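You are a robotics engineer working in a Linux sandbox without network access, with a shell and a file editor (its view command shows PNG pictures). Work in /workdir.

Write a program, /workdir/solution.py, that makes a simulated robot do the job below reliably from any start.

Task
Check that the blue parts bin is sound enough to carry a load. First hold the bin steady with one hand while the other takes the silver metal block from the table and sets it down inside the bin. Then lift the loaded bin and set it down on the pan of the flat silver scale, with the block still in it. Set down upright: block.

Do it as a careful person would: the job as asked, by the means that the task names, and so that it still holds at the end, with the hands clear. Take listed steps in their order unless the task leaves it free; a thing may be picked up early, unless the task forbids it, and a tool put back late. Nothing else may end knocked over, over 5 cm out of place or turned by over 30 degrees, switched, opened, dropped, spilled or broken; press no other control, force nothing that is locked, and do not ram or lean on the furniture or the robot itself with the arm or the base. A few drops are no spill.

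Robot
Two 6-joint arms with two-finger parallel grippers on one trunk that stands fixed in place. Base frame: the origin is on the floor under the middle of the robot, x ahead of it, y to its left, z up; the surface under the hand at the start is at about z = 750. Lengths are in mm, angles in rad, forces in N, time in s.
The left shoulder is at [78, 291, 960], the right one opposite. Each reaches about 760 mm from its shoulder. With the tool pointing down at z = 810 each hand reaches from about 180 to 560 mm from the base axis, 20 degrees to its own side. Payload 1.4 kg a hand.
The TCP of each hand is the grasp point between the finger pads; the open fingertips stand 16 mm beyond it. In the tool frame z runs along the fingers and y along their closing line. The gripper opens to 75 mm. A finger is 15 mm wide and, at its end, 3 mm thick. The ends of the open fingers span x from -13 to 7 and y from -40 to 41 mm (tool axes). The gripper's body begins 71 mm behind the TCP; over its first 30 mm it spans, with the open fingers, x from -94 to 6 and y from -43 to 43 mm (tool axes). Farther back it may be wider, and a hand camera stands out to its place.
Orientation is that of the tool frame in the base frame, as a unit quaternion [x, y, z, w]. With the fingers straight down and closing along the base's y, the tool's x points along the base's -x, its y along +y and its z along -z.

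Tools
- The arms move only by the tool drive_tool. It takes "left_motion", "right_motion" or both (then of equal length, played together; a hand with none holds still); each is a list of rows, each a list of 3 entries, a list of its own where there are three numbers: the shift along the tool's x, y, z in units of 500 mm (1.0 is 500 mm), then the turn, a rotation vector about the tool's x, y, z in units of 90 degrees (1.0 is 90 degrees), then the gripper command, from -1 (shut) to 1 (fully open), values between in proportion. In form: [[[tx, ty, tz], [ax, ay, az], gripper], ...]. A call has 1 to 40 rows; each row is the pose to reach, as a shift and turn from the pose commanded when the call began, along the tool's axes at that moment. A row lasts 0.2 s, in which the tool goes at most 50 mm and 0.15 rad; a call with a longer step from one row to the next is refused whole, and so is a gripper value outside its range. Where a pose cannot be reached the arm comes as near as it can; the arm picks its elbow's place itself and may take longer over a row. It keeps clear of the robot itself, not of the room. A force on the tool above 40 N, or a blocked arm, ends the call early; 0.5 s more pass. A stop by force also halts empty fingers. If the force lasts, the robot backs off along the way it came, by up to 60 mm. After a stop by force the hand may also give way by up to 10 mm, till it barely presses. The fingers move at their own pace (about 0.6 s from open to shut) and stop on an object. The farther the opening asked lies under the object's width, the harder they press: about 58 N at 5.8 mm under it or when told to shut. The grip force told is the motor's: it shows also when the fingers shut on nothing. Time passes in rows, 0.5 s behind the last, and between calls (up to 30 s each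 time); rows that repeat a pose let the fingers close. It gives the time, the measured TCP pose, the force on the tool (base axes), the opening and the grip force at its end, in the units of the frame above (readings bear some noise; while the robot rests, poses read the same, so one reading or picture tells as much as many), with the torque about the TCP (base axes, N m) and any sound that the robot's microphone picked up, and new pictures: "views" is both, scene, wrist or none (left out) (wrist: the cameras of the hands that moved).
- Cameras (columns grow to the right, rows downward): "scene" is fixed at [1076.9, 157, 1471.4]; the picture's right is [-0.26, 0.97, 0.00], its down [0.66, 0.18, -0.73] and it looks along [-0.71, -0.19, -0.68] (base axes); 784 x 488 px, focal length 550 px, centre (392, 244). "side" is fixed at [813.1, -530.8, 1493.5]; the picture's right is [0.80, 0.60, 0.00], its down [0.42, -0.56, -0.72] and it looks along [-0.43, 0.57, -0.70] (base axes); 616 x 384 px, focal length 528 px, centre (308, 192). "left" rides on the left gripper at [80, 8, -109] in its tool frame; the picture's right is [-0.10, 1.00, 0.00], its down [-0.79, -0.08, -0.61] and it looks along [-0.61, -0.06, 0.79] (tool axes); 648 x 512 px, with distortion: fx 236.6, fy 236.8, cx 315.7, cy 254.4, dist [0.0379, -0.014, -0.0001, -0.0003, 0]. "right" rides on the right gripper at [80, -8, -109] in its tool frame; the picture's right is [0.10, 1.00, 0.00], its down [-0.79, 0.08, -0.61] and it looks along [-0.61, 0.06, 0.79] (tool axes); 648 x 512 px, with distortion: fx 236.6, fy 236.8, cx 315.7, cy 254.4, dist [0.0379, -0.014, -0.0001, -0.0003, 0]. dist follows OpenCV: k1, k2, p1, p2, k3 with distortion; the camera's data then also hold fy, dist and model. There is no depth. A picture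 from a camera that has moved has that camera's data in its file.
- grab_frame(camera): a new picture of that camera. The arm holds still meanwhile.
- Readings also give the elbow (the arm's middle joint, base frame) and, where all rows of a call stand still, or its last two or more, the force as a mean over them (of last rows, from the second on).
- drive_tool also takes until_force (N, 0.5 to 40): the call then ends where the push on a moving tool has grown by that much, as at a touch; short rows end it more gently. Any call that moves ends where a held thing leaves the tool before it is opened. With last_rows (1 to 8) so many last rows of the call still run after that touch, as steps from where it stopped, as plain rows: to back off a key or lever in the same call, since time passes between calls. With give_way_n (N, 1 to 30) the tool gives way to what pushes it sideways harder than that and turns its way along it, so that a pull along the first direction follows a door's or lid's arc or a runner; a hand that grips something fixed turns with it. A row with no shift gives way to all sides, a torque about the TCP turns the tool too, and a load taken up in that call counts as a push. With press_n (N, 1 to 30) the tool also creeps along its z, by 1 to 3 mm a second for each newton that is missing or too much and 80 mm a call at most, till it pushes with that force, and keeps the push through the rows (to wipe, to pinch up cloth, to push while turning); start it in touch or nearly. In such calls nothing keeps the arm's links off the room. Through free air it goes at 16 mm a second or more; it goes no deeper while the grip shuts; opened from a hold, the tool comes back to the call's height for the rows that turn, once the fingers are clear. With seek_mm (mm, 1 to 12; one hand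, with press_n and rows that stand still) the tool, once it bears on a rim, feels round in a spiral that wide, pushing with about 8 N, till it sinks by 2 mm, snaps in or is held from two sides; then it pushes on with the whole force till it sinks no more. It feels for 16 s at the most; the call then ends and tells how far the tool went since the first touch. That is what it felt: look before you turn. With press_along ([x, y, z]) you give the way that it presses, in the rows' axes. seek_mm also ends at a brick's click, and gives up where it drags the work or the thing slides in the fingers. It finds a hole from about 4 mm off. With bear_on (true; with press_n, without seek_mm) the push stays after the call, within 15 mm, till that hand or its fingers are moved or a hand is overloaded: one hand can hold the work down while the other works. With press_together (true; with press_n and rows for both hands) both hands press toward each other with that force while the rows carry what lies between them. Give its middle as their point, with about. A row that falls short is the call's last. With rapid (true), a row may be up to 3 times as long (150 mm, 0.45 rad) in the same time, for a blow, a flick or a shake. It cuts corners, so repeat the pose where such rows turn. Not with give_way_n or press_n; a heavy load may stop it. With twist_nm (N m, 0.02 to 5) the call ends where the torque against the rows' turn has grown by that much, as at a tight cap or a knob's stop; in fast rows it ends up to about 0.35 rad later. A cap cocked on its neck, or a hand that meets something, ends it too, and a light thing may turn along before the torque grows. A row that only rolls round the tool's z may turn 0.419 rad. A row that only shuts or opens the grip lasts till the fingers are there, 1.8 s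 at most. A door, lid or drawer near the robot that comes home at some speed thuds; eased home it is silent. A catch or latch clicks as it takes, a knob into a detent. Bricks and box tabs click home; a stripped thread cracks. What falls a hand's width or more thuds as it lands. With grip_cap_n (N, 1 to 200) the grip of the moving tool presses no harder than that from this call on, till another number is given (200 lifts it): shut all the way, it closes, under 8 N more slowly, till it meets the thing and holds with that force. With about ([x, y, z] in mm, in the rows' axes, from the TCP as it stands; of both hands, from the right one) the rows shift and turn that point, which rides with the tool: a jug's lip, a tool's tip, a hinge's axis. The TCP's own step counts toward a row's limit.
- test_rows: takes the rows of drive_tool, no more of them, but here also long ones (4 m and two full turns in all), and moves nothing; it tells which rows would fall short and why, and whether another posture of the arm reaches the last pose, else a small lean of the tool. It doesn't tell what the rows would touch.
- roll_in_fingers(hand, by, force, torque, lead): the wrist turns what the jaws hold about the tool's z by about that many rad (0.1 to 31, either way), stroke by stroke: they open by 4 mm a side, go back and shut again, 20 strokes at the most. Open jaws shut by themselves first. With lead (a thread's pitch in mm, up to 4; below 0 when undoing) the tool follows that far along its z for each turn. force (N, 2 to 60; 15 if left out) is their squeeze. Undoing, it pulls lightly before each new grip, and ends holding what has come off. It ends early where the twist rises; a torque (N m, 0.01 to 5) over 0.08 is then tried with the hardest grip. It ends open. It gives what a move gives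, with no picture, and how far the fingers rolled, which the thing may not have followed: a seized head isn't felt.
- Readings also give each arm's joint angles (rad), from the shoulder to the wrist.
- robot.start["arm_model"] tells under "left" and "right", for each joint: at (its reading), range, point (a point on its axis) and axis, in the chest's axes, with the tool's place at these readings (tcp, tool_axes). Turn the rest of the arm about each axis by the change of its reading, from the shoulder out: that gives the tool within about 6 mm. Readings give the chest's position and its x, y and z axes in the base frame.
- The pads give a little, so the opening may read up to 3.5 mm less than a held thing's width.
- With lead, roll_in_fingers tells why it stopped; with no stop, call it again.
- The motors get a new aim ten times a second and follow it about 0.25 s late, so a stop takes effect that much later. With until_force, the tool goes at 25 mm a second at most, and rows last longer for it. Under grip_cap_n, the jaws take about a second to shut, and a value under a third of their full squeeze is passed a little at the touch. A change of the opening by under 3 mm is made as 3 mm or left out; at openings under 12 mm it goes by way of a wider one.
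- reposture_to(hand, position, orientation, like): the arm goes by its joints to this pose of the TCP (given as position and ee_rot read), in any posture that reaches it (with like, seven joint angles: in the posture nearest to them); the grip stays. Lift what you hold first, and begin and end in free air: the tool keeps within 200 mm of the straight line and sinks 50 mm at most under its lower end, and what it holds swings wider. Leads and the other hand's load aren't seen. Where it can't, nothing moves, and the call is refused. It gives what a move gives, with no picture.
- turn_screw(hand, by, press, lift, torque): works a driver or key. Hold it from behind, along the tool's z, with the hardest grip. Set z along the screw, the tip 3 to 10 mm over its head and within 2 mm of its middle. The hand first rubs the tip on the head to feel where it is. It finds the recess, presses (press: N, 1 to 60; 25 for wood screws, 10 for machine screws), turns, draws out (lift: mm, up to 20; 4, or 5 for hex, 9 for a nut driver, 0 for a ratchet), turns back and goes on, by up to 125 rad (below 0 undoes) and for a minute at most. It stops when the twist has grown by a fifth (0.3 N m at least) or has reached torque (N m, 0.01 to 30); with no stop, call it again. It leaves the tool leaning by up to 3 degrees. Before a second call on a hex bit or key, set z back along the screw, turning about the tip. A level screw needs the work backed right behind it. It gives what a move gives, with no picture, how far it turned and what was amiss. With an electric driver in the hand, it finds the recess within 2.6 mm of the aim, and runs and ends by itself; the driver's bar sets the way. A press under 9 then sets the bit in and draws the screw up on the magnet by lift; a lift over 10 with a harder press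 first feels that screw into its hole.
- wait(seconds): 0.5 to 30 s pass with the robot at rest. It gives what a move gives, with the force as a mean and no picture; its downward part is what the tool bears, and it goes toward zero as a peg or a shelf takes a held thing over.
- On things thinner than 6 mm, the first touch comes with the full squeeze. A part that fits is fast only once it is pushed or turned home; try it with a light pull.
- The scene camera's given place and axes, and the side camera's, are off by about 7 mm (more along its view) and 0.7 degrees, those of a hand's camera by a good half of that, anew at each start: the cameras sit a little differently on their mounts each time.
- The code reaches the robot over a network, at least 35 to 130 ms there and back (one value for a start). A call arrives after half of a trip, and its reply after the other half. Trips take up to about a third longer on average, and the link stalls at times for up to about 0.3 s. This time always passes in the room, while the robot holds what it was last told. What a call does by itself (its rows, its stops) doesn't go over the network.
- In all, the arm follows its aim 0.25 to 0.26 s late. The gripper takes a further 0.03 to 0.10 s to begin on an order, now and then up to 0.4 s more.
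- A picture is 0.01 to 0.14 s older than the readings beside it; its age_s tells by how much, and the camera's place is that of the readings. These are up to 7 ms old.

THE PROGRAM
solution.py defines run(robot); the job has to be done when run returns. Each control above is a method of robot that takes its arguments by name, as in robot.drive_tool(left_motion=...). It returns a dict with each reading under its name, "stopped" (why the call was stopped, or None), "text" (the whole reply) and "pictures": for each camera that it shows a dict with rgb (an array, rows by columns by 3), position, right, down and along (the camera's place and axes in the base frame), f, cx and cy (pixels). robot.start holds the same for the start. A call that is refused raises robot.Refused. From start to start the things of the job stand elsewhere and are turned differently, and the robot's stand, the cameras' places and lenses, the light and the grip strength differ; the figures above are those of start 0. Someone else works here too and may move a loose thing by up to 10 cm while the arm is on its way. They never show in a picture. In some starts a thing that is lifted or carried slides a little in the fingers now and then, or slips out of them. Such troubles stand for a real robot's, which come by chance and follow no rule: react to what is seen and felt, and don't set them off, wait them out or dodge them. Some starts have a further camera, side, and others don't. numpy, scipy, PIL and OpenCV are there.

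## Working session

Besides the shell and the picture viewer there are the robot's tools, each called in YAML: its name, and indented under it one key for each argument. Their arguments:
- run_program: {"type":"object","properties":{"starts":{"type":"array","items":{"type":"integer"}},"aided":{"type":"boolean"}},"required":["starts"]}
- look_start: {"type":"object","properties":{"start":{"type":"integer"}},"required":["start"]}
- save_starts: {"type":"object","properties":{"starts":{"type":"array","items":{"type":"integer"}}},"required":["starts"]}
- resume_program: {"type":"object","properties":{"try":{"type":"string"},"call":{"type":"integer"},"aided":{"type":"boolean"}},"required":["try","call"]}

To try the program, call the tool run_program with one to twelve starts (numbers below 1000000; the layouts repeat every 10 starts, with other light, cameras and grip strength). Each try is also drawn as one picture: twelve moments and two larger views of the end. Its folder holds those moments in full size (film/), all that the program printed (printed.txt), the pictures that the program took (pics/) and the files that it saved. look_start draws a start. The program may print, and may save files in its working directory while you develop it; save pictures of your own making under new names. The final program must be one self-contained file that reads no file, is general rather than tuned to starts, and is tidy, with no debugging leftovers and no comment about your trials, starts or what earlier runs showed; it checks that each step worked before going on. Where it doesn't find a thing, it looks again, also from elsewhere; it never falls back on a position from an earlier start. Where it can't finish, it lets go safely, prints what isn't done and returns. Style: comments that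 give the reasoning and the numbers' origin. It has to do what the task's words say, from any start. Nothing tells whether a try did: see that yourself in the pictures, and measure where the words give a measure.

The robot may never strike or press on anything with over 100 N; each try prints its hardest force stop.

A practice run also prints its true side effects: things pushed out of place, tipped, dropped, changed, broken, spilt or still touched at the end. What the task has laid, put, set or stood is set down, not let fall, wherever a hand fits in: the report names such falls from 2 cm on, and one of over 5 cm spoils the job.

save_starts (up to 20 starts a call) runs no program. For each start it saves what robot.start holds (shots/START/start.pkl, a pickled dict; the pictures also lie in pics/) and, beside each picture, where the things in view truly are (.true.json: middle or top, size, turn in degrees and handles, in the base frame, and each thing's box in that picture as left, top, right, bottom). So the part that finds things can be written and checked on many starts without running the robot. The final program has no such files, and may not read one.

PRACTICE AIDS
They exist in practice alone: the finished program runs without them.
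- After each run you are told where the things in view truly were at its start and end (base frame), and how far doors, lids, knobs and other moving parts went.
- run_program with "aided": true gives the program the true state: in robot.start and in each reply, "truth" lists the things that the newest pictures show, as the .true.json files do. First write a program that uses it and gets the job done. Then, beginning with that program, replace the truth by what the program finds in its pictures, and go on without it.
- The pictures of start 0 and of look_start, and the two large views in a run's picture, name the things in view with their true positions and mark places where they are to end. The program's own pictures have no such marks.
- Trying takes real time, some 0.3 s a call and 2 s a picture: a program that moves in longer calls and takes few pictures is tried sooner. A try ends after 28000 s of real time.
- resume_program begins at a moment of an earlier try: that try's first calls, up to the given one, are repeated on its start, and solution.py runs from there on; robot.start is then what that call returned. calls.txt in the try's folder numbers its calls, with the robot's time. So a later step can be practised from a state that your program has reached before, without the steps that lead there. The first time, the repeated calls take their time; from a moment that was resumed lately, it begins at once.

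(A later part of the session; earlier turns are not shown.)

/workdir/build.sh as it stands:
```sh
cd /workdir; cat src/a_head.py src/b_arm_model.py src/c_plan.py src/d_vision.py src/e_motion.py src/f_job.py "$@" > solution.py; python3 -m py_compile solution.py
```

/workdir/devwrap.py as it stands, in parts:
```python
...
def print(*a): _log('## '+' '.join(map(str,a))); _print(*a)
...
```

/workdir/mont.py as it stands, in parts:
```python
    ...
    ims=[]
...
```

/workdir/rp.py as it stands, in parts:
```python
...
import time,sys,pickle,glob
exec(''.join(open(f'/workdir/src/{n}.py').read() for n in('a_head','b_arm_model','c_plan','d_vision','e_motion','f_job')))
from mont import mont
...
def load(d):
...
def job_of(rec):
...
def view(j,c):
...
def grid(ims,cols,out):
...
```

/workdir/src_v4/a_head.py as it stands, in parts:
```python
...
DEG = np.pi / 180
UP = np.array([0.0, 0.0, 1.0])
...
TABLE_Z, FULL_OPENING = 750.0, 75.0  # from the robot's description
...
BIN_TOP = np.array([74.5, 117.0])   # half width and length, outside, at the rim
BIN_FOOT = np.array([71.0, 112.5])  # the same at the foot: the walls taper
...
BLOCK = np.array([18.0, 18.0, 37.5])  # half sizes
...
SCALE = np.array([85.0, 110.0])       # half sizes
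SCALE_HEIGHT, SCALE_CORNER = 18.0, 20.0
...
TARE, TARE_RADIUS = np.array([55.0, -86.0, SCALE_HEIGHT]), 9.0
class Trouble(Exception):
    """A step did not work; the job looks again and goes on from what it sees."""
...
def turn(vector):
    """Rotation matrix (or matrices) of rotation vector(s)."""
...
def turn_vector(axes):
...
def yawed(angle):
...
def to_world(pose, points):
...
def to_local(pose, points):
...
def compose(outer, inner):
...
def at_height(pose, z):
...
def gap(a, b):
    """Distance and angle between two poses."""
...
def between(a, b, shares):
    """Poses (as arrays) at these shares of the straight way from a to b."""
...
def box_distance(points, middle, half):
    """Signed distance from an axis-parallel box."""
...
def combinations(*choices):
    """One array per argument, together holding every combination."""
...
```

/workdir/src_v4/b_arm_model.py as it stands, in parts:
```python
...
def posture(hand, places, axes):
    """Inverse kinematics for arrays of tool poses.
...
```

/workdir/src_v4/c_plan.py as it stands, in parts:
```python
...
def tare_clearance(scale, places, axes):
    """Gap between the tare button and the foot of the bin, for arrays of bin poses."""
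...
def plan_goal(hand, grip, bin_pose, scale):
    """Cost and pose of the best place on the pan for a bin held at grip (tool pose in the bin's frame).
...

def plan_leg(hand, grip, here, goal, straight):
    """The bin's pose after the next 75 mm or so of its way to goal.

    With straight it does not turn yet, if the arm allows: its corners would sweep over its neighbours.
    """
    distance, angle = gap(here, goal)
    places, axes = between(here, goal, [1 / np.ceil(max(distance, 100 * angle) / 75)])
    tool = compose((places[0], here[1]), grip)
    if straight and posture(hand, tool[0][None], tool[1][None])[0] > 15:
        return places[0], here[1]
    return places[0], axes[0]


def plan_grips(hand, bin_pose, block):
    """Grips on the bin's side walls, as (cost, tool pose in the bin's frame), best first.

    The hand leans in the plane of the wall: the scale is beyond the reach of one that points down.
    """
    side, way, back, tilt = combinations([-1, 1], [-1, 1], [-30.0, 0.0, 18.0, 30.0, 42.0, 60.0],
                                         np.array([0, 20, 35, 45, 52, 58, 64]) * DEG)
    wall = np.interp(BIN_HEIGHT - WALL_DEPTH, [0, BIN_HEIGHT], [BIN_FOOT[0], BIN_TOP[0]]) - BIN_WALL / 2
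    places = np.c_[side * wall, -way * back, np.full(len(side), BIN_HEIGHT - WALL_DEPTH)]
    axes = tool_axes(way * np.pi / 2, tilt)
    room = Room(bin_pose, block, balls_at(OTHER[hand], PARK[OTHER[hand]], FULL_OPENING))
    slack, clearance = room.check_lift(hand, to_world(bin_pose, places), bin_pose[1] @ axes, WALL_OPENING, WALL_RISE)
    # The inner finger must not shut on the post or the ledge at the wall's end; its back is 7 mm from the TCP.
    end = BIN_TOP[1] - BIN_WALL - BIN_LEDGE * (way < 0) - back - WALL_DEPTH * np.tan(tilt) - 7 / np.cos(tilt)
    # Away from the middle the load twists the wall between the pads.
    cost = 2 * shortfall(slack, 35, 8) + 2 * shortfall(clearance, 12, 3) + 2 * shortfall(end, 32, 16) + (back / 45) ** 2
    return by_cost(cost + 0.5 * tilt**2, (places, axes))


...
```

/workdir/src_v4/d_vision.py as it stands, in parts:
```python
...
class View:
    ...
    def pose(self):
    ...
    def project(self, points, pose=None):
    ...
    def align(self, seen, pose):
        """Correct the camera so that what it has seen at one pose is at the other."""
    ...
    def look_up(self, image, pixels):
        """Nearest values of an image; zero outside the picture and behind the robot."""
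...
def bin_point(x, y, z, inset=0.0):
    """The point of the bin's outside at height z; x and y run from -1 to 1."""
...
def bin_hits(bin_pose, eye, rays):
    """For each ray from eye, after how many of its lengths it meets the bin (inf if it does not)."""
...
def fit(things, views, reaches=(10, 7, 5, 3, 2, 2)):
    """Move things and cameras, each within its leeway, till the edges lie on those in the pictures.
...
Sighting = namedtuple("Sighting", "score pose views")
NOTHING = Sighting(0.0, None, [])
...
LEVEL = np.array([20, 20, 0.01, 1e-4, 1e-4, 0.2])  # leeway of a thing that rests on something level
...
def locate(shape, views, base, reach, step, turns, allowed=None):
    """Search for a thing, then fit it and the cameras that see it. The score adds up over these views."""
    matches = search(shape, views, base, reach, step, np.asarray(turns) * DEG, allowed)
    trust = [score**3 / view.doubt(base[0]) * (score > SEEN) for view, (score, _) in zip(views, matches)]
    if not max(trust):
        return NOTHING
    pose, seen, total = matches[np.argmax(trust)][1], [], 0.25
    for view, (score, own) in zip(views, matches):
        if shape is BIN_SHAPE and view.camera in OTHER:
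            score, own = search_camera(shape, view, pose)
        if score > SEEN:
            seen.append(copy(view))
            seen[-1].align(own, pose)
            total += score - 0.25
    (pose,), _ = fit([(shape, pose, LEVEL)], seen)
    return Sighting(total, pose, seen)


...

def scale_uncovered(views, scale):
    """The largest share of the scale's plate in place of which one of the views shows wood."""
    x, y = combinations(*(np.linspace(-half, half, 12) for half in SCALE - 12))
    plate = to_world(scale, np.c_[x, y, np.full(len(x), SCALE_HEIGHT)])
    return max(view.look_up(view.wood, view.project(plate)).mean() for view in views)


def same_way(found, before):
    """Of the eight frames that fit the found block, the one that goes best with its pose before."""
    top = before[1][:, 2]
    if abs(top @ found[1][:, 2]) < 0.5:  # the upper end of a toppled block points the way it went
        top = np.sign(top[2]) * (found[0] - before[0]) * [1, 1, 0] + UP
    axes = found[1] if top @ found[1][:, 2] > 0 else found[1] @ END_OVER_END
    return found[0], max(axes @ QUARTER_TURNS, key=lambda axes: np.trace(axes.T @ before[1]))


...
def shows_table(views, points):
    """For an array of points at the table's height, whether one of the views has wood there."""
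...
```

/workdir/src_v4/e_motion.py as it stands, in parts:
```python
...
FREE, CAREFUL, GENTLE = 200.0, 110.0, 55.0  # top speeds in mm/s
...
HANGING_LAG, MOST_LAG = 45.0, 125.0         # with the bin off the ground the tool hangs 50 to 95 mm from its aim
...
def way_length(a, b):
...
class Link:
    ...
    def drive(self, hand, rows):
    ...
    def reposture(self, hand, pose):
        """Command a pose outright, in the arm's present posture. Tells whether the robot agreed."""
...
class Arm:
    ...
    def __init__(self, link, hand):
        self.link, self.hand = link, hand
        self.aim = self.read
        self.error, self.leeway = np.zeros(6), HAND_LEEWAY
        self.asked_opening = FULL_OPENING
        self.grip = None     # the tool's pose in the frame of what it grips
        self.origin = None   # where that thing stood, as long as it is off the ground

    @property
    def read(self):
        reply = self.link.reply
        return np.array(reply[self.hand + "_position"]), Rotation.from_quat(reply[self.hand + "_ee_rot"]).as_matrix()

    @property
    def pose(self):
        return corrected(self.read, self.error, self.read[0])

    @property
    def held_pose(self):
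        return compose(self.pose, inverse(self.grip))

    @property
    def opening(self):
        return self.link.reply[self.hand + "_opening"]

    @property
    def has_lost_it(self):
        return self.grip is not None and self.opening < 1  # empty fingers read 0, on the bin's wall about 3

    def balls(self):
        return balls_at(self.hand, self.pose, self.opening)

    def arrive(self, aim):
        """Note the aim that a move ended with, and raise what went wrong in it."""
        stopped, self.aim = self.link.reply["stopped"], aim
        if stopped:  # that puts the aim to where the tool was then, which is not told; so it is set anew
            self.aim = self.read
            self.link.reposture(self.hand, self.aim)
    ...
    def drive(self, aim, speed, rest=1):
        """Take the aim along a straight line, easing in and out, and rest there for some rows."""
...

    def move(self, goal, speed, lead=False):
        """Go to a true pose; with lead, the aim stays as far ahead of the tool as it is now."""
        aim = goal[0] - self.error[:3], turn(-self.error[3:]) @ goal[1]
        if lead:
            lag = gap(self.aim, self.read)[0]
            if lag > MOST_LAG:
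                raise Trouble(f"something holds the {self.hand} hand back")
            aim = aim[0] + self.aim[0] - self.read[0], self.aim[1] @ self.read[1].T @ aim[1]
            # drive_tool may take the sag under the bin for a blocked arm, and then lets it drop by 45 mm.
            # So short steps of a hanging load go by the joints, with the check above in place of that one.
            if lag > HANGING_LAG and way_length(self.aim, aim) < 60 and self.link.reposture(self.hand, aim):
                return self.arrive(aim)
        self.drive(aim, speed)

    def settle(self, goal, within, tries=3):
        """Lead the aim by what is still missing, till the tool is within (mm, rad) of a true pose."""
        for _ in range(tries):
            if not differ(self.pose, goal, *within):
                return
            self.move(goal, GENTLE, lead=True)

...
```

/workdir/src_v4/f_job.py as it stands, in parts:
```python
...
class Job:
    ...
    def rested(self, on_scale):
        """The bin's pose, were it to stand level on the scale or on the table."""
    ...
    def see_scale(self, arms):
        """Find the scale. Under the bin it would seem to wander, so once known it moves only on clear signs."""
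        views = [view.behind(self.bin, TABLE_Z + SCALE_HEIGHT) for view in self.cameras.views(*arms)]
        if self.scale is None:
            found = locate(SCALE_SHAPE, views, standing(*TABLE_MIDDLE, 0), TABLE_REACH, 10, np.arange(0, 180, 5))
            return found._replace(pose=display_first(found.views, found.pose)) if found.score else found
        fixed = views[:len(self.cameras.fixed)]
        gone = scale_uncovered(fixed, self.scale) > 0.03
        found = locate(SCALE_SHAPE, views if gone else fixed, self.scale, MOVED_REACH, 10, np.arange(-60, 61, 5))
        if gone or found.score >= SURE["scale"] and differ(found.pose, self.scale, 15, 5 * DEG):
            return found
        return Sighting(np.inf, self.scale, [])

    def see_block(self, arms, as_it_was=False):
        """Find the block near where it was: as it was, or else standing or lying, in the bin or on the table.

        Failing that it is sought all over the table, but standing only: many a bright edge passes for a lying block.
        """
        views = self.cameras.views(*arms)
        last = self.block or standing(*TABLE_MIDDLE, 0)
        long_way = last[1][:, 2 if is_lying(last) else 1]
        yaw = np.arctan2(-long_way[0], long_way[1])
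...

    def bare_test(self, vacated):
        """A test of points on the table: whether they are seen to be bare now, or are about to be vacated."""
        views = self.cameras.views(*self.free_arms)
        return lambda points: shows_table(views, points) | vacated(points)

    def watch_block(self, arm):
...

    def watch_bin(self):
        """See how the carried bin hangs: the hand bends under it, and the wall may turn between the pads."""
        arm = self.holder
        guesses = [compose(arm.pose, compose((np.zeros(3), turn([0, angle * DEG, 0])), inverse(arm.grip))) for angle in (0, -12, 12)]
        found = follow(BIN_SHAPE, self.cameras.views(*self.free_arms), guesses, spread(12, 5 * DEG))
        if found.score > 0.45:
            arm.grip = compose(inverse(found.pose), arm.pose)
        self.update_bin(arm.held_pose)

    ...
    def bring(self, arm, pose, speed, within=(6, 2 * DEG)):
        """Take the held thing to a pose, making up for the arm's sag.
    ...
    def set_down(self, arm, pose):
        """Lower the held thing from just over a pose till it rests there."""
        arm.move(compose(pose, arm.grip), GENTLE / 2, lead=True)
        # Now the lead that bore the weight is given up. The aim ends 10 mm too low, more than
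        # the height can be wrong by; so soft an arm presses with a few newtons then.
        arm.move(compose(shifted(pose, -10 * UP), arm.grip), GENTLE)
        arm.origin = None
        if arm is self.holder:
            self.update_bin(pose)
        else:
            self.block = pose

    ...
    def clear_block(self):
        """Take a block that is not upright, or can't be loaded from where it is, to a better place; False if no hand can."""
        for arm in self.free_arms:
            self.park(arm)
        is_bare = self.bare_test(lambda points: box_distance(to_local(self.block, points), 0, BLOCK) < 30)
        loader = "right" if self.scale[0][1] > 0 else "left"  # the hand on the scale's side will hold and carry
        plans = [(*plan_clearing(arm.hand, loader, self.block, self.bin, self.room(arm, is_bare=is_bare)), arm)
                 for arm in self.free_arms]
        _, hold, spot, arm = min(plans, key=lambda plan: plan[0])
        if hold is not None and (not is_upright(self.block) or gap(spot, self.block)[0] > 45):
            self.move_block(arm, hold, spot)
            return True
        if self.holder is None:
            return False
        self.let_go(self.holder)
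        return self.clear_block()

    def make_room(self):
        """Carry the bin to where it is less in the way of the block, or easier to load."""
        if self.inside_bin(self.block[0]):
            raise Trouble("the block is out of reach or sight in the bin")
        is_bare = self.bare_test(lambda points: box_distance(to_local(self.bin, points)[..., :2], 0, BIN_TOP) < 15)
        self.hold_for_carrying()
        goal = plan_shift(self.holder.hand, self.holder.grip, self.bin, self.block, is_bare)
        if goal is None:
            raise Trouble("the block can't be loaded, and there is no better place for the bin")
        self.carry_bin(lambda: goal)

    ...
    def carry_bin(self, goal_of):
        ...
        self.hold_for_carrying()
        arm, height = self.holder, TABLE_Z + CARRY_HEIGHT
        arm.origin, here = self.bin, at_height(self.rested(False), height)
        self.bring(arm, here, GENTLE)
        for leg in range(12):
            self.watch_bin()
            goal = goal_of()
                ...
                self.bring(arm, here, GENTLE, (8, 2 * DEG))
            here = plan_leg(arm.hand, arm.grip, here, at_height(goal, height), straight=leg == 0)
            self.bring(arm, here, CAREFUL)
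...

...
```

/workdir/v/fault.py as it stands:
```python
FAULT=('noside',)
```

View /workdir/v/gone.png

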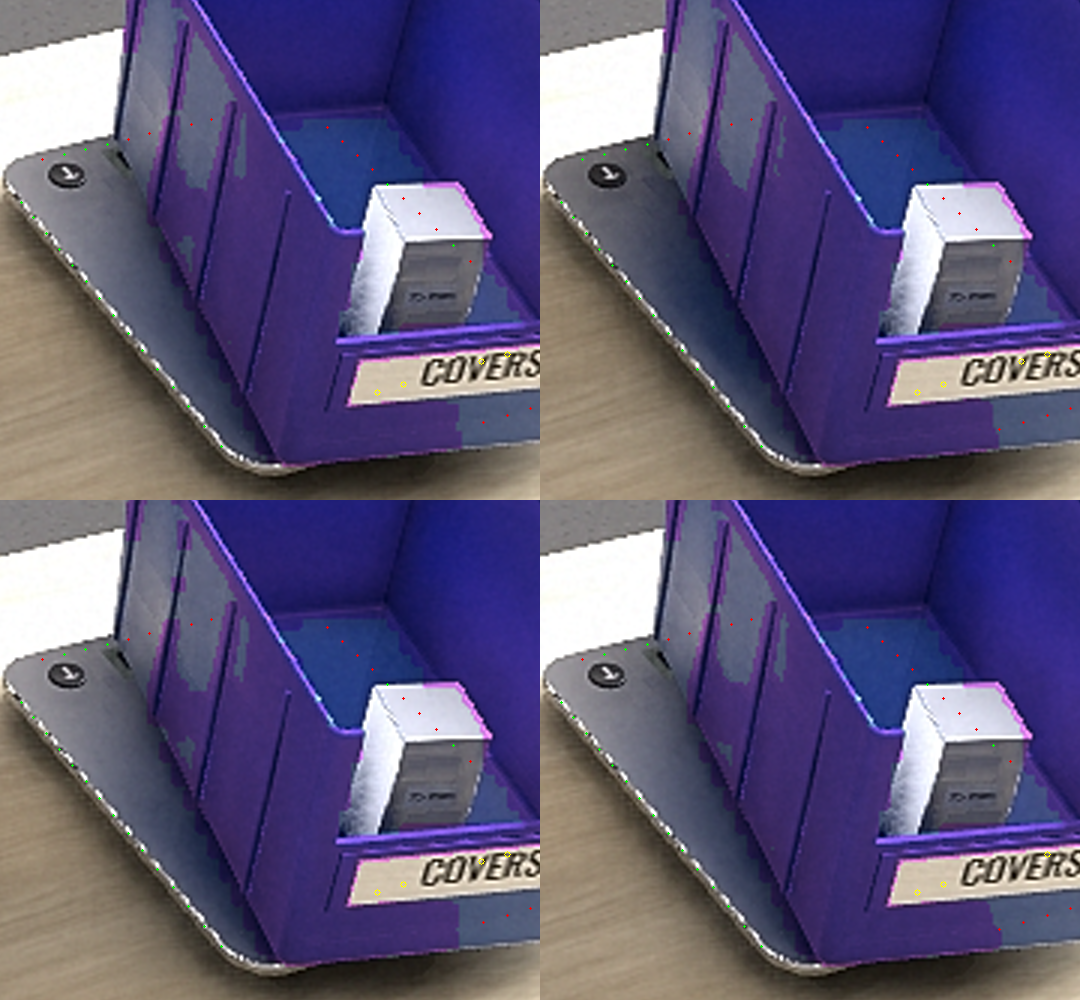

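```bash
cd /workdir; export OMP_NUM_THREADS=1 OPENBLAS_NUM_THREADS=1; cat > v/ed.py <<'E'
def sub(f,old,new):
    p=f'/workdir/src/{f}.py'; s=open(p).read(); assert s.count(old)==1,(f,old[:60],s.count(old)); open(p,'w').write(s.replace(old,new))
def between_(f,a,b,new):
    p=f'/workdir/src/{f}.py'; s=open(p).read(); i=s.index(a); k=s.index(b,i); open(p,'w').write(s[:i]+new+s[k:])
E
cat > v/e1.py <<'E'
from ed import *
between_('d_vision','def scale_uncovered','def same_way','''def scale_uncovered(view, scale, bin_pose):
    """The share of the scale's plate in place of which the view shows wood."""
    x, y = combinations(*(np.linspace(-half, half, 12) for half in SCALE - 12))
    plate, eye = to_world(scale, np.c_[x, y, np.full(len(x), SCALE_HEIGHT)]), view.pose[0]
    in_sight = np.isinf(bin_hits(bin_pose, eye, plate - eye))  # the bin's label has the colour of wood
    return (view.look_up(view.wood, view.project(plate)) * in_sight).mean()


''')
sub('f_job','gone = scale_uncovered(fixed, self.scale) > 0.03','gone = max(scale_uncovered(view, self.scale, self.bin) for view in fixed) > 0.03')
sub('d_vision','''    pose, seen, total = matches[np.argmax(trust)][1], [], 0.25
''','''    pose, scores = matches[np.argmax(trust)][1], {}
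''')
sub('d_vision','''            seen.append(copy(view))
            seen[-1].align(own, pose)
            total += score - 0.25
    (pose,), _ = fit([(shape, pose, LEVEL)], seen)
    return Sighting(total, pose, seen)
''','''            view = copy(view)
            view.align(own, pose)
            scores[view] = score
    (pose,), _ = fit([(shape, pose, LEVEL)], list(scores))
    # A hand is mostly 2 to 6 degrees off its reading; a match that needs far more is a false one.
    seen = [view for view in scores if np.linalg.norm(view.error[3:]) < 9 * DEG]
    return Sighting(0.25 + sum(scores[view] - 0.25 for view in seen), pose, seen) if seen else NOTHING
''')
between_('c_plan','def plan_leg','def plan_grips','''def plan_leg(hand, grip, here, goal, scale, is_bare):
    """The bin's pose after the next 75 mm or so of its way to goal.

    The way may bend once, to keep the bin from over its neighbours and from over
    the tare button: it would press that if it were to slip.
    """
    # Here a pose is x, y and the turn from here; 100 mm count as much as 1 rad.
    end = np.r_[(goal[0] - here[0])[:2], 100 * turn_vector(goal[1] @ here[1].T)[2]]
    offsets = np.transpose(combinations(*[np.arange(-100.0, 101.0, 25.0)] * 3))
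    bends, shares = end / 2 + offsets, np.linspace(0, 1, 7)[1:, None, None]
    way = np.concatenate([shares * bends, bends + shares * (end - bends)]).reshape(-1, 3)
    places, axes = here[0] + way * [1, 1, 0], yawed(way[:, 2] / 100) @ here[1]
    rim = np.array([bin_point(*np.roll([side, along], k), 0) for k in (0, 1) for side in (-1.1, 1.1) for along in np.linspace(-1, 1, 5)])
    clutter = 1 - is_bare((places[:, None] + rim @ axes.transpose(0, 2, 1)) * [1, 1, 0] + TABLE_Z * UP).mean(1)
    button = np.clip(1 - tare_clearance(scale, places, axes) / 17, 0, 1)
    slack = posture(hand, places + axes @ grip[0] + 30 * UP, axes @ grip[1])[0]  # the command is higher than the sagging tool
    risk = (6 * button + 10 * clutter + np.clip(3 - slack / 5, 0, None) ** 2).reshape(2, len(shares), -1).mean(1)
    lengths = np.linalg.norm([bends, end - bends], axis=2)
    bend_cost = np.where(lengths[0] > 25, 20, np.inf) * offsets.any(1) if np.linalg.norm(end) > 50 else 1e9 * offsets.any(1)
    best = ((lengths * (1 + risk)).sum(0) + bend_cost).argmin()
    leg = bends[best] if offsets[best].any() else end
    leg = leg / np.ceil(np.linalg.norm(leg) / 80)
    return here[0] + leg * [1, 1, 0], yawed(leg[2] / 100) @ here[1]


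''')
sub('c_plan','''    bend_cost = np.where(lengths[0] > 25, 20, np.inf) * offsets.any(1) if np.linalg.norm(end) > 50 else 1e9 * offsets.any(1)
''','''    bend_cost = np.where(offsets.any(1), np.where(lengths[0] > 25, 20, np.inf), 0)  # a bend has to be worth it
''')
sub('f_job','''        arm.origin, here = self.bin, at_height(self.rested(False), height)
        self.bring(arm, here, GENTLE)
        for leg in range(12):
''','''        is_bare = self.bare_test((self.bin, BIN_TOP), (self.scale, SCALE))
        arm.origin, here = self.bin, at_height(self.rested(False), height)
        self.bring(arm, here, GENTLE)
        for _ in range(12):
''')
sub('f_job','here = plan_leg(arm.hand, arm.grip, here, at_height(goal, height), straight=leg == 0)','here = plan_leg(arm.hand, arm.grip, here, goal, self.scale, is_bare)')
sub('f_job','''    def bare_test(self, vacated):
        """A test of points on the table: whether they are seen to be bare now, or are about to be vacated."""
        views = self.cameras.views(*self.free_arms)
        return lambda points: shows_table(views, points) | vacated(points)
''','''    def bare_test(self, *harmless):
        """A test of points on the table: whether they are seen to be bare now, or are under or by harmless things (pose, half sizes)."""
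        views = self.cameras.views(*self.free_arms)
        return lambda points: shows_table(views, points) | np.any(
            [box_distance(to_local(pose, points)[..., :len(half)], 0, half) < 25 for pose, half in harmless], axis=0)
''')
sub('f_job','self.bare_test(lambda points: box_distance(to_local(self.block, points), 0, BLOCK) < 30)','self.bare_test((self.block, BLOCK + 5))')
sub('f_job','self.bare_test(lambda points: box_distance(to_local(self.bin, points)[..., :2], 0, BIN_TOP) < 15)','self.bare_test((self.bin, BIN_TOP - 10))')
E
(cd v; python3 e1.py)
cat > t29.py <<'E'
# planned carry ways from recorded states before the lift
from rp import *
ims=[]
for d in sorted(sum((glob.glob(a) for a in sys.argv[1:]),[])):
    try: R=load(d)
    except Exception: continue
    k=[i for i,r in enumerate(R) if r['name']=='watch_bin']
    if not k: continue
    r=[r for r in R[:k[0]] if r['name']=='see_block' and r['holder']][-1]
    try: j=job_of(r); j.block=R[k[0]]['pre']['block']; arm=j.holder; is_bare=j.bare_test((j.bin,BIN_TOP),(j.scale,SCALE))
    except KeyError: continue
    here=at_height(j.rested(False),802); way=[here]; t=time.time()
    for n in range(12):
        c,goal=plan_goal(arm.hand,arm.grip,at_height(here,750),j.scale)
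        ds,an=gap(here,at_height(goal,802))
        if ds<12 and an<8*DEG: break
        here=plan_leg(arm.hand,arm.grip,here,goal,j.scale,is_bare); way.append(here)
    W=[np.concatenate(x) for x in zip(*[between(a,b,np.linspace(0,1,6)[1:]) for a,b in zip(way,way[1:])])]
    D=between(way[0],way[-1],np.linspace(0,1,20))
    sl=lambda W:posture(arm.hand,W[0]+W[1]@arm.grip[0]+30*UP,W[1]@arm.grip[1])[0].min()
    print(d[5:],'legs',n,'len %.0f/%.0f'%(sum(gap(a,b)[0] for a,b in zip(way,way[1:])),gap(way[0],way[-1])[0]),'turn',[round(np.degrees(turn_vector(b[1]@a[1].T)[2])) for a,b in zip(way,way[1:])],'tare %.0f/%.0f'%(tare_clearance(j.scale,*W).min(),tare_clearance(j.scale,*D).min()),'slack %.0f/%.0f'%(sl(W),sl(D)),'%.2fs'%((time.time()-t)/n))
    X,Y=np.meshgrid(np.arange(250,900,2.5),np.arange(-400,400,2.5),indexing='ij')
    im=np.dstack([is_bare(np.stack([X,Y,0*X+750],-1))*130+100]*3).astype(np.uint8)
    px=lambda p:np.round((p[...,[1,0]]-[-400,250])/2.5).astype(np.int32)
    box=lambda P,h:px(to_world(P,np.array([[1,1,0],[1,-1,0],[-1,-1,0],[-1,1,0]])*np.r_[h,0]))
    cv2.polylines(im,[box(j.scale,SCALE)],True,(0,120,0),1); cv2.circle(im,tuple(px(to_world(j.scale,TARE)).tolist()),4,(0,0,255),-1)
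    for w in way: cv2.polylines(im,[box(w,BIN_FOOT)],True,(255,0,0),1)
    cv2.putText(im,d[5:],(3,12),0,.4,(0,0,0)); ims.append(im)
grid(ims[:20],4,'v/ways.png')
E
python3 t29.py 'runs/01[3-7]_*'
```

```text
017_start13 legs 6 len 382/310 turn [-1, 0, 0, 7, -4, -7] tare 21/-44 slack 24/30 0.07s
017_start15 legs 6 len 304/281 turn [21, 18, 15, 5, 4, 7] tare 29/12 slack 29/29 0.07s
017_start24 legs 4 len 264/263 turn [18, 17, 11, 8] tare 27/27 slack 30/30 0.08s
017_start30 legs 4 len 260/260 turn [15, 15, 15, 15] tare 26/26 slack 35/35 0.07s
017_start32 legs 6 len 288/227 turn [5, 5, 5, -7, -4, -7] tare 12/-35 slack 8/18 0.07s
```

View /workdir/v/ways.png

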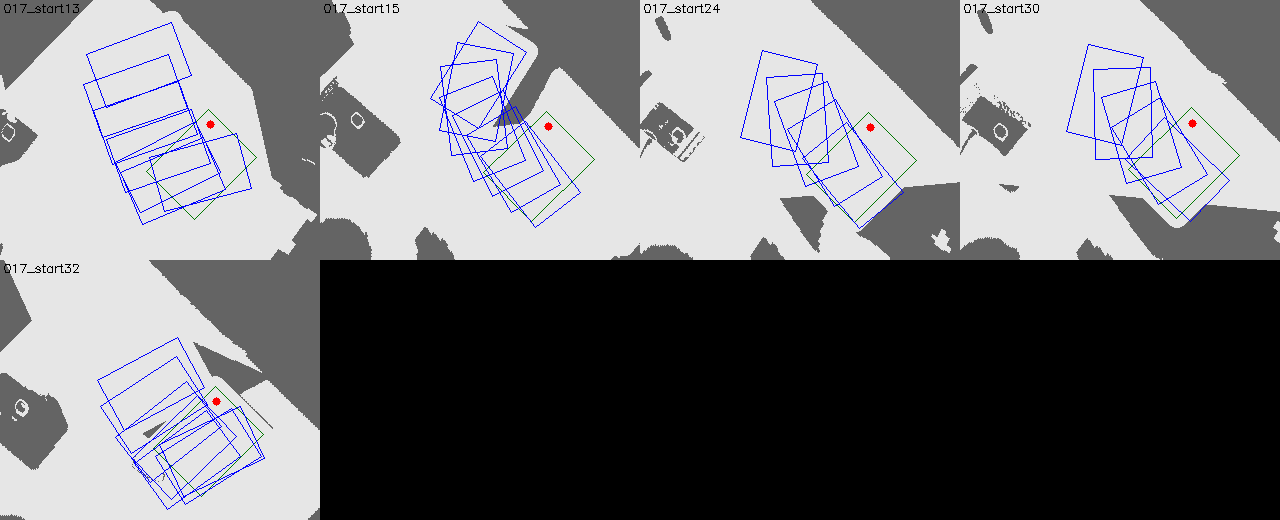

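```bash
cd /workdir; cat > v/e2.py <<'E'
from ed import *
between_('e_motion','    def move(self, goal, speed, lead=False):','    def settle(','''    @property
    def lag(self):
        return gap(self.aim, self.read)[0]

    def aim_for(self, goal, lead):
        """The aim that takes the tool to a true pose; with lead, it stays as far ahead of the tool as it is now."""
        place, axes = goal[0] - self.error[:3], turn(-self.error[3:]) @ goal[1]
        return (place + self.aim[0] - self.read[0], self.aim[1] @ self.read[1].T @ axes) if lead else (place, axes)

    def move(self, goal, speed, lead=False):
        """Go to a true pose."""
        if lead and self.lag > MOST_LAG:
            raise Trouble(f"something holds the {self.hand} hand back")
        aim = self.aim_for(goal, lead)
        # drive_tool may take the sag under the bin for a blocked arm, and then lets it drop by that much.
        # So short steps of a hanging load go by the joints, with the check above in place of that one.
        if lead and self.lag > HANGING_LAG and way_length(self.aim, aim) < 60 and self.link.reposture(self.hand, aim):
            self.arrive(aim)
        else:
            self.drive(aim, speed)

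''')
sub('f_job','''        arm.move(compose(pose, arm.grip), GENTLE / 2, lead=True)
''','''        arm.origin = pose  # should anything go wrong from here on, this is the nearest place to put it
        arm.drive(arm.aim_for(compose(pose, arm.grip), lead=True), GENTLE / 2)
''')
sub('e_motion','''# where that thing stood, as long as it is off the ground''','''# where to put that thing in case of trouble, as long as it is off the ground''')
E
(cd v; python3 e2.py); sed -i 's/\.origin\b/.refuge/g' src/e_motion.py src/f_job.py; grep -n "refuge" src/*.py; echo "FAULT=()" > v/fault.py; sh build.sh devwrap.py v/fault.py
```

```text
src/e_motion.py:63:        self.refuge = None   # where to put that thing in case of trouble, as long as it is off the ground
src/f_job.py:287:        arm.refuge = pose  # should anything go wrong from here on, this is the nearest place to put it
src/f_job.py:292:        arm.refuge = None
src/f_job.py:300:        arm.grip = arm.refuge = None
src/f_job.py:336:        arm.refuge = self.block
src/f_job.py:413:        arm.refuge, here = self.bin, at_height(self.rested(False), height)
src/f_job.py:457:        arm.grip = arm.refuge = None
src/f_job.py:461:        ends = arm.held_pose, arm.refuge
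src/f_job.py:463:        spot = arm.refuge
src/f_job.py:479:                    if arm.refuge is not None:
```

run_program:
  starts: [22,23,32,33,17,25]
  aided: true

```text
start 22: the program ran to its end; ended at 399 s after 345 calls; force stops 0; side effects: none; picture: runs/018_start22/film.png
truly, at the start (base frame, mm): blue parts bin middle [557.0, -27.0, 812.0], turned 28.0 degrees; short test block middle [474.0, -175.0, 787.0], turned -11.0 degrees; cover bin top [557.0, -27.0, 754.0], turned 28.0 degrees; parts scale pan top [713.0, 108.0, 768.0], turned -135.0 degrees; usb stick middle [352.0, -375.0, 754.0], turned -65.0 degrees; parts scale tare button middle [600.0, 142.0, 769.0], slid to -0.0 (shut 0.0, open 2.0); speed dial middle [523.0, -385.0, 804.0], turned to 70.0 degrees (shut 0.0, open 70.0); probe button middle [552.0, -354.0, 798.0], slid to -0.0 (shut 0.0, open 3.0); down button middle [573.0, -329.0, 798.0], slid to -0.0 (shut 0.0, open 3.0); power switch middle [609.0, -299.0, 798.0], turned to 20.0 degrees (shut 0.0, open 20.0); cycle button middle [575.0, -372.0, 798.0], slid to -0.0 (shut 0.0, open 3.0); up button middle [595.0, -347.0, 798.0], slid to -0.0 (shut 0.0, open 3.0); jog box middle [593.0, -366.0, 773.0], turned -129.0 degrees; emergency stop middle [569.0, -423.0, 815.0], slid to 0.0 (shut 0.0, open 7.0); parts scale middle [700.0, 120.0, 759.0], turned -135.0 degrees
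truly, at the end (base frame, mm): blue parts bin middle [731.0, 132.0, 830.0], turned 30.0 degrees; short test block middle [714.0, 61.0, 809.0], turned -59.0 degrees; cover bin top [731.0, 132.0, 772.0], turned 30.0 degrees; parts scale pan top [713.0, 108.0, 768.0], turned -135.0 degrees; usb stick middle [352.0, -375.0, 754.0], turned -65.0 degrees; speed dial middle [523.0, -385.0, 804.0], turned to 70.0 degrees (shut 0.0, open 70.0); probe button middle [552.0, -354.0, 798.0], slid to -0.0 (shut 0.0, open 3.0); down button middle [573.0, -329.0, 798.0], slid to -0.0 (shut 0.0, open 3.0); emergency stop middle [569.0, -423.0, 815.0], slid to 0.0 (shut 0.0, open 7.0); cycle button middle [575.0, -372.0, 798.0], slid to -0.0 (shut 0.0, open 3.0); up button middle [595.0, -347.0, 798.0], slid to -0.0 (shut 0.0, open 3.0); power switch middle [609.0, -299.0, 798.0], turned to 20.0 degrees (shut 0.0, open 20.0); jog box middle [593.0, -366.0, 773.0], turned -129.0 degrees; parts scale tare button middle [600.0, 142.0, 769.0], slid to -0.0 (shut 0.0, open 2.0)
truly, parts that move: parts scale tare button slides from 0 (shut) to 2 (open) mm: -0 at the start, -0 to -0 on the way, -0 at the end; speed dial turns from 0 (shut) to 70 (open) degrees: 70 at the start, 70 to 70 on the way, 70 at the end; probe button slides from 0 (shut) to 3 (open) mm: -0 at the start, -0 to -0 on the way, -0 at the end; down button slides from 0 (shut) to 3 (open) mm: -0 at the start, -0 to -0 on the way, -0 at the end; power switch turns from 0 (shut) to 20 (open) degrees: 20 at the start, 20 to 20 on the way, 20 at the end; cycle button slides from 0 (shut) to 3 (open) mm: -0 at the start, -0 to -0 on the way, -0 at the end; up button slides from 0 (shut) to 3 (open) mm: -0 at the start,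 -0 to -0 on the way, -0 at the end; emergency stop slides from 0 (shut) to 7 (open) mm: 0 at the start, 0 to 0 on the way, 0 at the end
Trouble: it slipped out of the right hand.
Trouble: the block is not where it was.
Trouble: it slipped out of the left hand.
Trouble: the left hand does not see the bin.
Trouble: the left hand does not see the bin.
Trouble: it slipped out of the left hand.
Done: the bin stands on the scale's pan with the block upright in it.

start 23: the program ran to its end; ended at 124 s after 110 calls; force stops 0; side effects: none; picture: runs/018_start23/film.png
truly, at the start (base frame, mm): blue parts bin middle [413.0, -61.0, 812.0], turned -160.0 degrees; short test block middle [228.0, -272.0, 787.0], turned 118.0 degrees; cover bin top [413.0, -61.0, 754.0], turned -160.0 degrees; parts scale pan top [677.0, 72.0, 768.0], turned -135.0 degrees; parts scale tare button middle [565.0, 107.0, 769.0], slid to -0.0 (shut 0.0, open 2.0); usb stick middle [316.0, -411.0, 754.0], turned -65.0 degrees; down button middle [538.0, -364.0, 798.0], slid to -0.0 (shut 0.0, open 3.0); speed dial middle [488.0, -421.0, 804.0], turned to 70.0 degrees (shut 0.0, open 70.0); probe button middle [517.0, -390.0, 798.0], slid to -0.0 (shut 0.0, open 3.0); parts scale middle [665.0, 85.0, 759.0], turned -135.0 degrees; power switch middle [573.0, -335.0, 798.0], turned to 20.0 degrees (shut 0.0, open 20.0); up button middle [560.0, -382.0, 798.0], slid to -0.0 (shut 0.0, open 3.0); cycle button middle [539.0, -408.0, 798.0], slid to -0.0 (shut 0.0, open 3.0); jog box middle [558.0, -401.0, 773.0], turned -129.0 degrees; emergency stop middle [534.0, -458.0, 815.0], slid to 0.0 (shut 0.0, open 7.0)
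truly, at the end (base frame, mm): blue parts bin middle [687.0, 76.0, 830.0], turned -164.0 degrees; short test block middle [697.0, 23.0, 809.0], turned -118.0 degrees; cover bin top [687.0, 76.0, 772.0], turned -164.0 degrees; parts scale pan top [677.0, 72.0, 768.0], turned -135.0 degrees; usb stick middle [316.0, -411.0, 754.0], turned -65.0 degrees; speed dial middle [488.0, -421.0, 804.0], turned to 70.0 degrees (shut 0.0, open 70.0); probe button middle [517.0, -390.0, 798.0], slid to -0.0 (shut 0.0, open 3.0); down button middle [538.0, -364.0, 798.0], slid to -0.0 (shut 0.0, open 3.0); cycle button middle [539.0, -408.0, 798.0], slid to -0.0 (shut 0.0, open 3.0); emergency stop middle [534.0, -458.0, 815.0], slid to 0.0 (shut 0.0, open 7.0); up button middle [560.0, -382.0, 798.0], slid to -0.0 (shut 0.0, open 3.0); power switch middle [573.0, -335.0, 798.0], turned to 20.0 degrees (shut 0.0, open 20.0); jog box middle [558.0, -401.0, 773.0], turned -129.0 degrees; parts scale tare button middle [565.0, 107.0, 769.0], slid to -0.0 (shut 0.0, open 2.0)
truly, parts that move: parts scale tare button slides from 0 (shut) to 2 (open) mm: -0 at the start, -0 to -0 on the way, -0 at the end; down button slides from 0 (shut) to 3 (open) mm: -0 at the start, -0 to -0 on the way, -0 at the end; speed dial turns from 0 (shut) to 70 (open) degrees: 70 at the start, 70 to 70 on the way, 70 at the end; probe button slides from 0 (shut) to 3 (open) mm: -0 at the start, -0 to -0 on the way, -0 at the end; power switch turns from 0 (shut) to 20 (open) degrees: 20 at the start, 20 to 20 on the way, 20 at the end; up button slides from 0 (shut) to 3 (open) mm: -0 at the start, -0 to -0 on the way, -0 at the end; cycle button slides from 0 (shut) to 3 (open) mm: -0 at the start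, -0 to -0 on the way, -0 at the end; emergency stop slides from 0 (shut) to 7 (open) mm: 0 at the start, 0 to 0 on the way, 0 at the end
Done: the bin stands on the scale's pan with the block upright in it.

start 32: the program ran to its end; ended at 141 s after 127 calls; force stops 0; side effects: none; picture: runs/018_start32/film.png
truly, at the start (base frame, mm): blue parts bin middle [557.0, -27.0, 812.0], turned 28.0 degrees; short test block middle [474.0, -175.0, 787.0], turned -11.0 degrees; cover bin top [557.0, -27.0, 754.0], turned 28.0 degrees; parts scale pan top [713.0, 107.0, 768.0], turned -135.0 degrees; parts scale tare button middle [600.0, 142.0, 769.0], slid to -0.0 (shut 0.0, open 2.0); usb stick middle [352.0, -375.0, 754.0], turned -65.0 degrees; speed dial middle [523.0, -385.0, 804.0], turned to 70.0 degrees (shut 0.0, open 70.0); probe button middle [552.0, -354.0, 798.0], slid to -0.0 (shut 0.0, open 3.0); down button middle [573.0, -329.0, 798.0], slid to -0.0 (shut 0.0, open 3.0); power switch middle [608.0, -300.0, 798.0], turned to 20.0 degrees (shut 0.0, open 20.0); cycle button middle [575.0, -373.0, 798.0], slid to -0.0 (shut 0.0, open 3.0); up button middle [595.0, -347.0, 798.0], slid to -0.0 (shut 0.0, open 3.0); jog box middle [593.0, -366.0, 773.0], turned -129.0 degrees; parts scale middle [700.0, 120.0, 759.0], turned -135.0 degrees; emergency stop middle [569.0, -423.0, 815.0], slid to 0.0 (shut 0.0, open 7.0)
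truly, at the end (base frame, mm): blue parts bin middle [731.0, 117.0, 830.0], turned 26.0 degrees; short test block middle [754.0, 82.0, 809.0], turned 25.0 degrees; cover bin top [731.0, 117.0, 772.0], turned 26.0 degrees; usb stick middle [352.0, -375.0, 754.0], turned -65.0 degrees; speed dial middle [523.0, -385.0, 804.0], turned to 70.0 degrees (shut 0.0, open 70.0); probe button middle [552.0, -354.0, 798.0], slid to -0.0 (shut 0.0, open 3.0); down button middle [573.0, -329.0, 798.0], slid to -0.0 (shut 0.0, open 3.0); emergency stop middle [569.0, -423.0, 815.0], slid to 0.0 (shut 0.0, open 7.0); cycle button middle [575.0, -373.0, 798.0], slid to -0.0 (shut 0.0, open 3.0); up button middle [595.0, -347.0, 798.0], slid to -0.0 (shut 0.0, open 3.0); power switch middle [608.0, -300.0, 798.0], turned to 20.0 degrees (shut 0.0, open 20.0); jog box middle [593.0, -366.0, 773.0], turned -129.0 degrees; parts scale tare button middle [600.0, 142.0, 769.0], slid to -0.0 (shut 0.0, open 2.0)
truly, parts that move: parts scale tare button slides from 0 (shut) to 2 (open) mm: -0 at the start, -0 to -0 on the way, -0 at the end; speed dial turns from 0 (shut) to 70 (open) degrees: 70 at the start, 70 to 70 on the way, 70 at the end; probe button slides from 0 (shut) to 3 (open) mm: -0 at the start, -0 to -0 on the way, -0 at the end; down button slides from 0 (shut) to 3 (open) mm: -0 at the start, -0 to -0 on the way, -0 at the end; power switch turns from 0 (shut) to 20 (open) degrees: 20 at the start, 20 to 20 on the way, 20 at the end; cycle button slides from 0 (shut) to 3 (open) mm: -0 at the start, -0 to -0 on the way, -0 at the end; up button slides from 0 (shut) to 3 (open) mm: -0 at the start, -0 to -0 on the way, -0 at the end; emergency stop slides from 0 (shut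) to 7 (open) mm: 0 at the start, 0 to 0 on the way, 0 at the end
Trouble: it slipped out of the left hand.
Done: the bin stands on the scale's pan with the block upright in it.

start 33: the program ran to its end; ended at 125 s after 113 calls; force stops 0; side effects: none; picture: runs/018_start33/film.png
truly, at the start (base frame, mm): blue parts bin middle [413.0, -61.0, 812.0], turned -160.0 degrees; short test block middle [228.0, -272.0, 787.0], turned 118.0 degrees; cover bin top [413.0, -61.0, 754.0], turned -160.0 degrees; parts scale pan top [677.0, 72.0, 768.0], turned -135.0 degrees; usb stick middle [316.0, -411.0, 754.0], turned -65.0 degrees; parts scale tare button middle [565.0, 107.0, 769.0], slid to -0.0 (shut 0.0, open 2.0); speed dial middle [488.0, -421.0, 804.0], turned to 70.0 degrees (shut 0.0, open 70.0); probe button middle [517.0, -390.0, 798.0], slid to -0.0 (shut 0.0, open 3.0); down button middle [538.0, -364.0, 798.0], slid to -0.0 (shut 0.0, open 3.0); power switch middle [573.0, -335.0, 798.0], turned to 20.0 degrees (shut 0.0, open 20.0); cycle button middle [539.0, -408.0, 798.0], slid to -0.0 (shut 0.0, open 3.0); up button middle [560.0, -382.0, 798.0], slid to -0.0 (shut 0.0, open 3.0); jog box middle [558.0, -401.0, 773.0], turned -129.0 degrees; emergency stop middle [534.0, -458.0, 815.0], slid to 0.0 (shut 0.0, open 7.0)
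truly, at the end (base frame, mm): blue parts bin middle [683.0, 82.0, 830.0], turned -165.0 degrees; short test block middle [681.0, 64.0, 809.0], turned -165.0 degrees; parts scale pan top [677.0, 72.0, 768.0], turned -135.0 degrees; usb stick middle [316.0, -411.0, 754.0], turned -65.0 degrees; speed dial middle [488.0, -421.0, 804.0], turned to 70.0 degrees (shut 0.0, open 70.0); probe button middle [517.0, -390.0, 798.0], slid to -0.0 (shut 0.0, open 3.0); down button middle [538.0, -364.0, 798.0], slid to -0.0 (shut 0.0, open 3.0); cycle button middle [539.0, -408.0, 798.0], slid to -0.0 (shut 0.0, open 3.0); up button middle [560.0, -382.0, 798.0], slid to -0.0 (shut 0.0, open 3.0); emergency stop middle [534.0, -458.0, 815.0], slid to 0.0 (shut 0.0, open 7.0); power switch middle [573.0, -335.0, 798.0], turned to 20.0 degrees (shut 0.0, open 20.0); jog box middle [558.0, -401.0, 773.0], turned -129.0 degrees; parts scale tare button middle [565.0, 107.0, 769.0], slid to -0.0 (shut 0.0, open 2.0)
truly, parts that move: parts scale tare button slides from 0 (shut) to 2 (open) mm: -0 at the start, -0 to -0 on the way, -0 at the end; speed dial turns from 0 (shut) to 70 (open) degrees: 70 at the start, 70 to 70 on the way, 70 at the end; probe button slides from 0 (shut) to 3 (open) mm: -0 at the start, -0 to -0 on the way, -0 at the end; down button slides from 0 (shut) to 3 (open) mm: -0 at the start, -0 to -0 on the way, -0 at the end; power switch turns from 0 (shut) to 20 (open) degrees: 20 at the start, 20 to 20 on the way, 20 at the end; cycle button slides from 0 (shut) to 3 (open) mm: -0 at the start, -0 to -0 on the way, -0 at the end; up button slides from 0 (shut) to 3 (open) mm: -0 at the start, -0 to -0 on the way, -0 at the end; emergency stop slides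 from 0 (shut) to 7 (open) mm: 0 at the start, 0 to 0 on the way, 0 at the end
Done: the bin stands on the scale's pan with the block upright in it.

start 17: the program ran to its end; ended at 280 s after 218 calls; force stops 0; side effects: none; picture: runs/018_start17/film.png
truly, at the start (base frame, mm): blue parts bin middle [440.0, -71.0, 812.0], turned -97.0 degrees; short test block middle [486.0, -202.0, 787.0], turned 49.0 degrees; cover bin top [440.0, -71.0, 754.0], turned -97.0 degrees; parts scale pan top [578.0, 180.0, 768.0], turned -90.0 degrees; parts scale tare button middle [474.0, 125.0, 769.0], slid to -0.0 (shut 0.0, open 2.0); parts scale middle [560.0, 180.0, 759.0], turned -90.0 degrees
truly, at the end (base frame, mm): blue parts bin middle [577.0, 184.0, 830.0], turned -137.0 degrees; short test block middle [571.0, 149.0, 809.0], turned 178.0 degrees; cover bin top [577.0, 184.0, 772.0], turned -137.0 degrees; parts scale pan top [578.0, 180.0, 768.0], turned -90.0 degrees; parts scale tare button middle [474.0, 125.0, 769.0], slid to -0.0 (shut 0.0, open 2.0); parts scale middle [560.0, 180.0, 759.0], turned -90.0 degrees; usb stick middle [664.0, -417.0, 754.0], turned -20.0 degrees
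truly, parts that move: parts scale tare button slides from 0 (shut) to 2 (open) mm: -0 at the start, -0 to -0 on the way, -0 at the end; power switch turns from 0 (shut) to 20 (open) degrees: 20 at the start, 20 to 20 on the way, 20 at the end; probe button slides from 0 (shut) to 3 (open) mm: -0 at the start, -0 to -0 on the way, -0 at the end; down button slides from 0 (shut) to 3 (open) mm: -0 at the start, -0 to -0 on the way, -0 at the end; up button slides from 0 (shut) to 3 (open) mm: -0 at the start, -0 to -0 on the way, -0 at the end; speed dial turns from 0 (shut) to 70 (open) degrees: 70 at the start, 70 to 70 on the way, 70 at the end; cycle button slides from 0 (shut) to 3 (open) mm: -0 at the start, -0 to -0 on the way, -0 at the end; emergency stop slides from 0 (shut) to 7 (open) mm: 0 at the start, 0 to 0 on the way, 0 at the end
Trouble: it slipped out of the right hand.
Trouble: the block is not where it was.
Done: the bin stands on the scale's pan with the block upright in it.

start 25: the program ran to its end; ended at 118 s after 107 calls; force stops 0; side effects: none; picture: runs/018_start25/film.png
truly, at the start (base frame, mm): blue parts bin middle [438.0, -13.0, 812.0], turned -115.0 degrees; short test block middle [259.0, -96.0, 787.0], turned -86.0 degrees; cover bin top [438.0, -13.0, 754.0], turned -115.0 degrees; parts scale pan top [677.0, 143.0, 768.0], turned -135.0 degrees; usb stick middle [316.0, -340.0, 754.0], turned -65.0 degrees; down button middle [538.0, -293.0, 798.0], slid to -0.0 (shut 0.0, open 3.0); probe button middle [517.0, -319.0, 798.0], slid to -0.0 (shut 0.0, open 3.0); speed dial middle [488.0, -350.0, 804.0], turned to 70.0 degrees (shut 0.0, open 70.0); power switch middle [573.0, -264.0, 798.0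], turned to 20.0 degrees (shut 0.0, open 20.0); parts scale tare button middle [565.0, 178.0, 769.0], slid to -0.0 (shut 0.0, open 2.0); up button middle [560.0, -311.0, 798.0], slid to -0.0 (shut 0.0, open 3.0); cycle button middle [539.0, -337.0, 798.0], slid to -0.0 (shut 0.0, open 3.0); jog box middle [558.0, -330.0, 773.0], turned -129.0 degrees; emergency stop middle [534.0, -387.0, 815.0], slid to 0.0 (shut 0.0, open 7.0); parts scale middle [665.0, 156.0, 759.0], turned -135.0 degrees
truly, at the end (base frame, mm): blue parts bin middle [685.0, 133.0, 830.0], turned -50.0 degrees; short test block middle [703.0, 146.0, 809.0], turned -81.0 degrees; parts scale pan top [677.0, 143.0, 768.0], turned -135.0 degrees; usb stick middle [316.0, -340.0, 754.0], turned -65.0 degrees; speed dial middle [488.0, -350.0, 804.0], turned to 70.0 degrees (shut 0.0, open 70.0); probe button middle [517.0, -319.0, 798.0], slid to -0.0 (shut 0.0, open 3.0); emergency stop middle [534.0, -387.0, 815.0], slid to 0.0 (shut 0.0, open 7.0); down button middle [538.0, -293.0, 798.0], slid to -0.0 (shut 0.0, open 3.0); cycle button middle [539.0, -337.0, 798.0], slid to -0.0 (shut 0.0, open 3.0); up button middle [560.0, -311.0, 798.0], slid to -0.0 (shut 0.0, open 3.0); jog box middle [558.0, -330.0, 773.0], turned -129.0 degrees; power switch middle [573.0, -264.0, 798.0], turned to 20.0 degrees (shut 0.0, open 20.0); parts scale tare button middle [565.0, 178.0, 769.0], slid to -0.0 (shut 0.0, open 2.0)
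truly, parts that move: down button slides from 0 (shut) to 3 (open) mm: -0 at the start, -0 to -0 on the way, -0 at the end; probe button slides from 0 (shut) to 3 (open) mm: -0 at the start, -0 to -0 on the way, -0 at the end; speed dial turns from 0 (shut) to 70 (open) degrees: 70 at the start, 70 to 70 on the way, 70 at the end; power switch turns from 0 (shut) to 20 (open) degrees: 20 at the start, 20 to 20 on the way, 20 at the end; parts scale tare button slides from 0 (shut) to 2 (open) mm: -0 at the start, -0 to -0 on the way, -0 at the end; up button slides from 0 (shut) to 3 (open) mm: -0 at the start, -0 to -0 on the way, -0 at the end; cycle button slides from 0 (shut) to 3 (open) mm: -0 at the start, -0 to -0 on the way, -0 at the end; emergency stop slides from 0 (shut) to 7 (open) mm: 0 at the start, 0 to 0 on the way, 0 at the end
Done: the bin stands on the scale's pan with the block upright in it.
```

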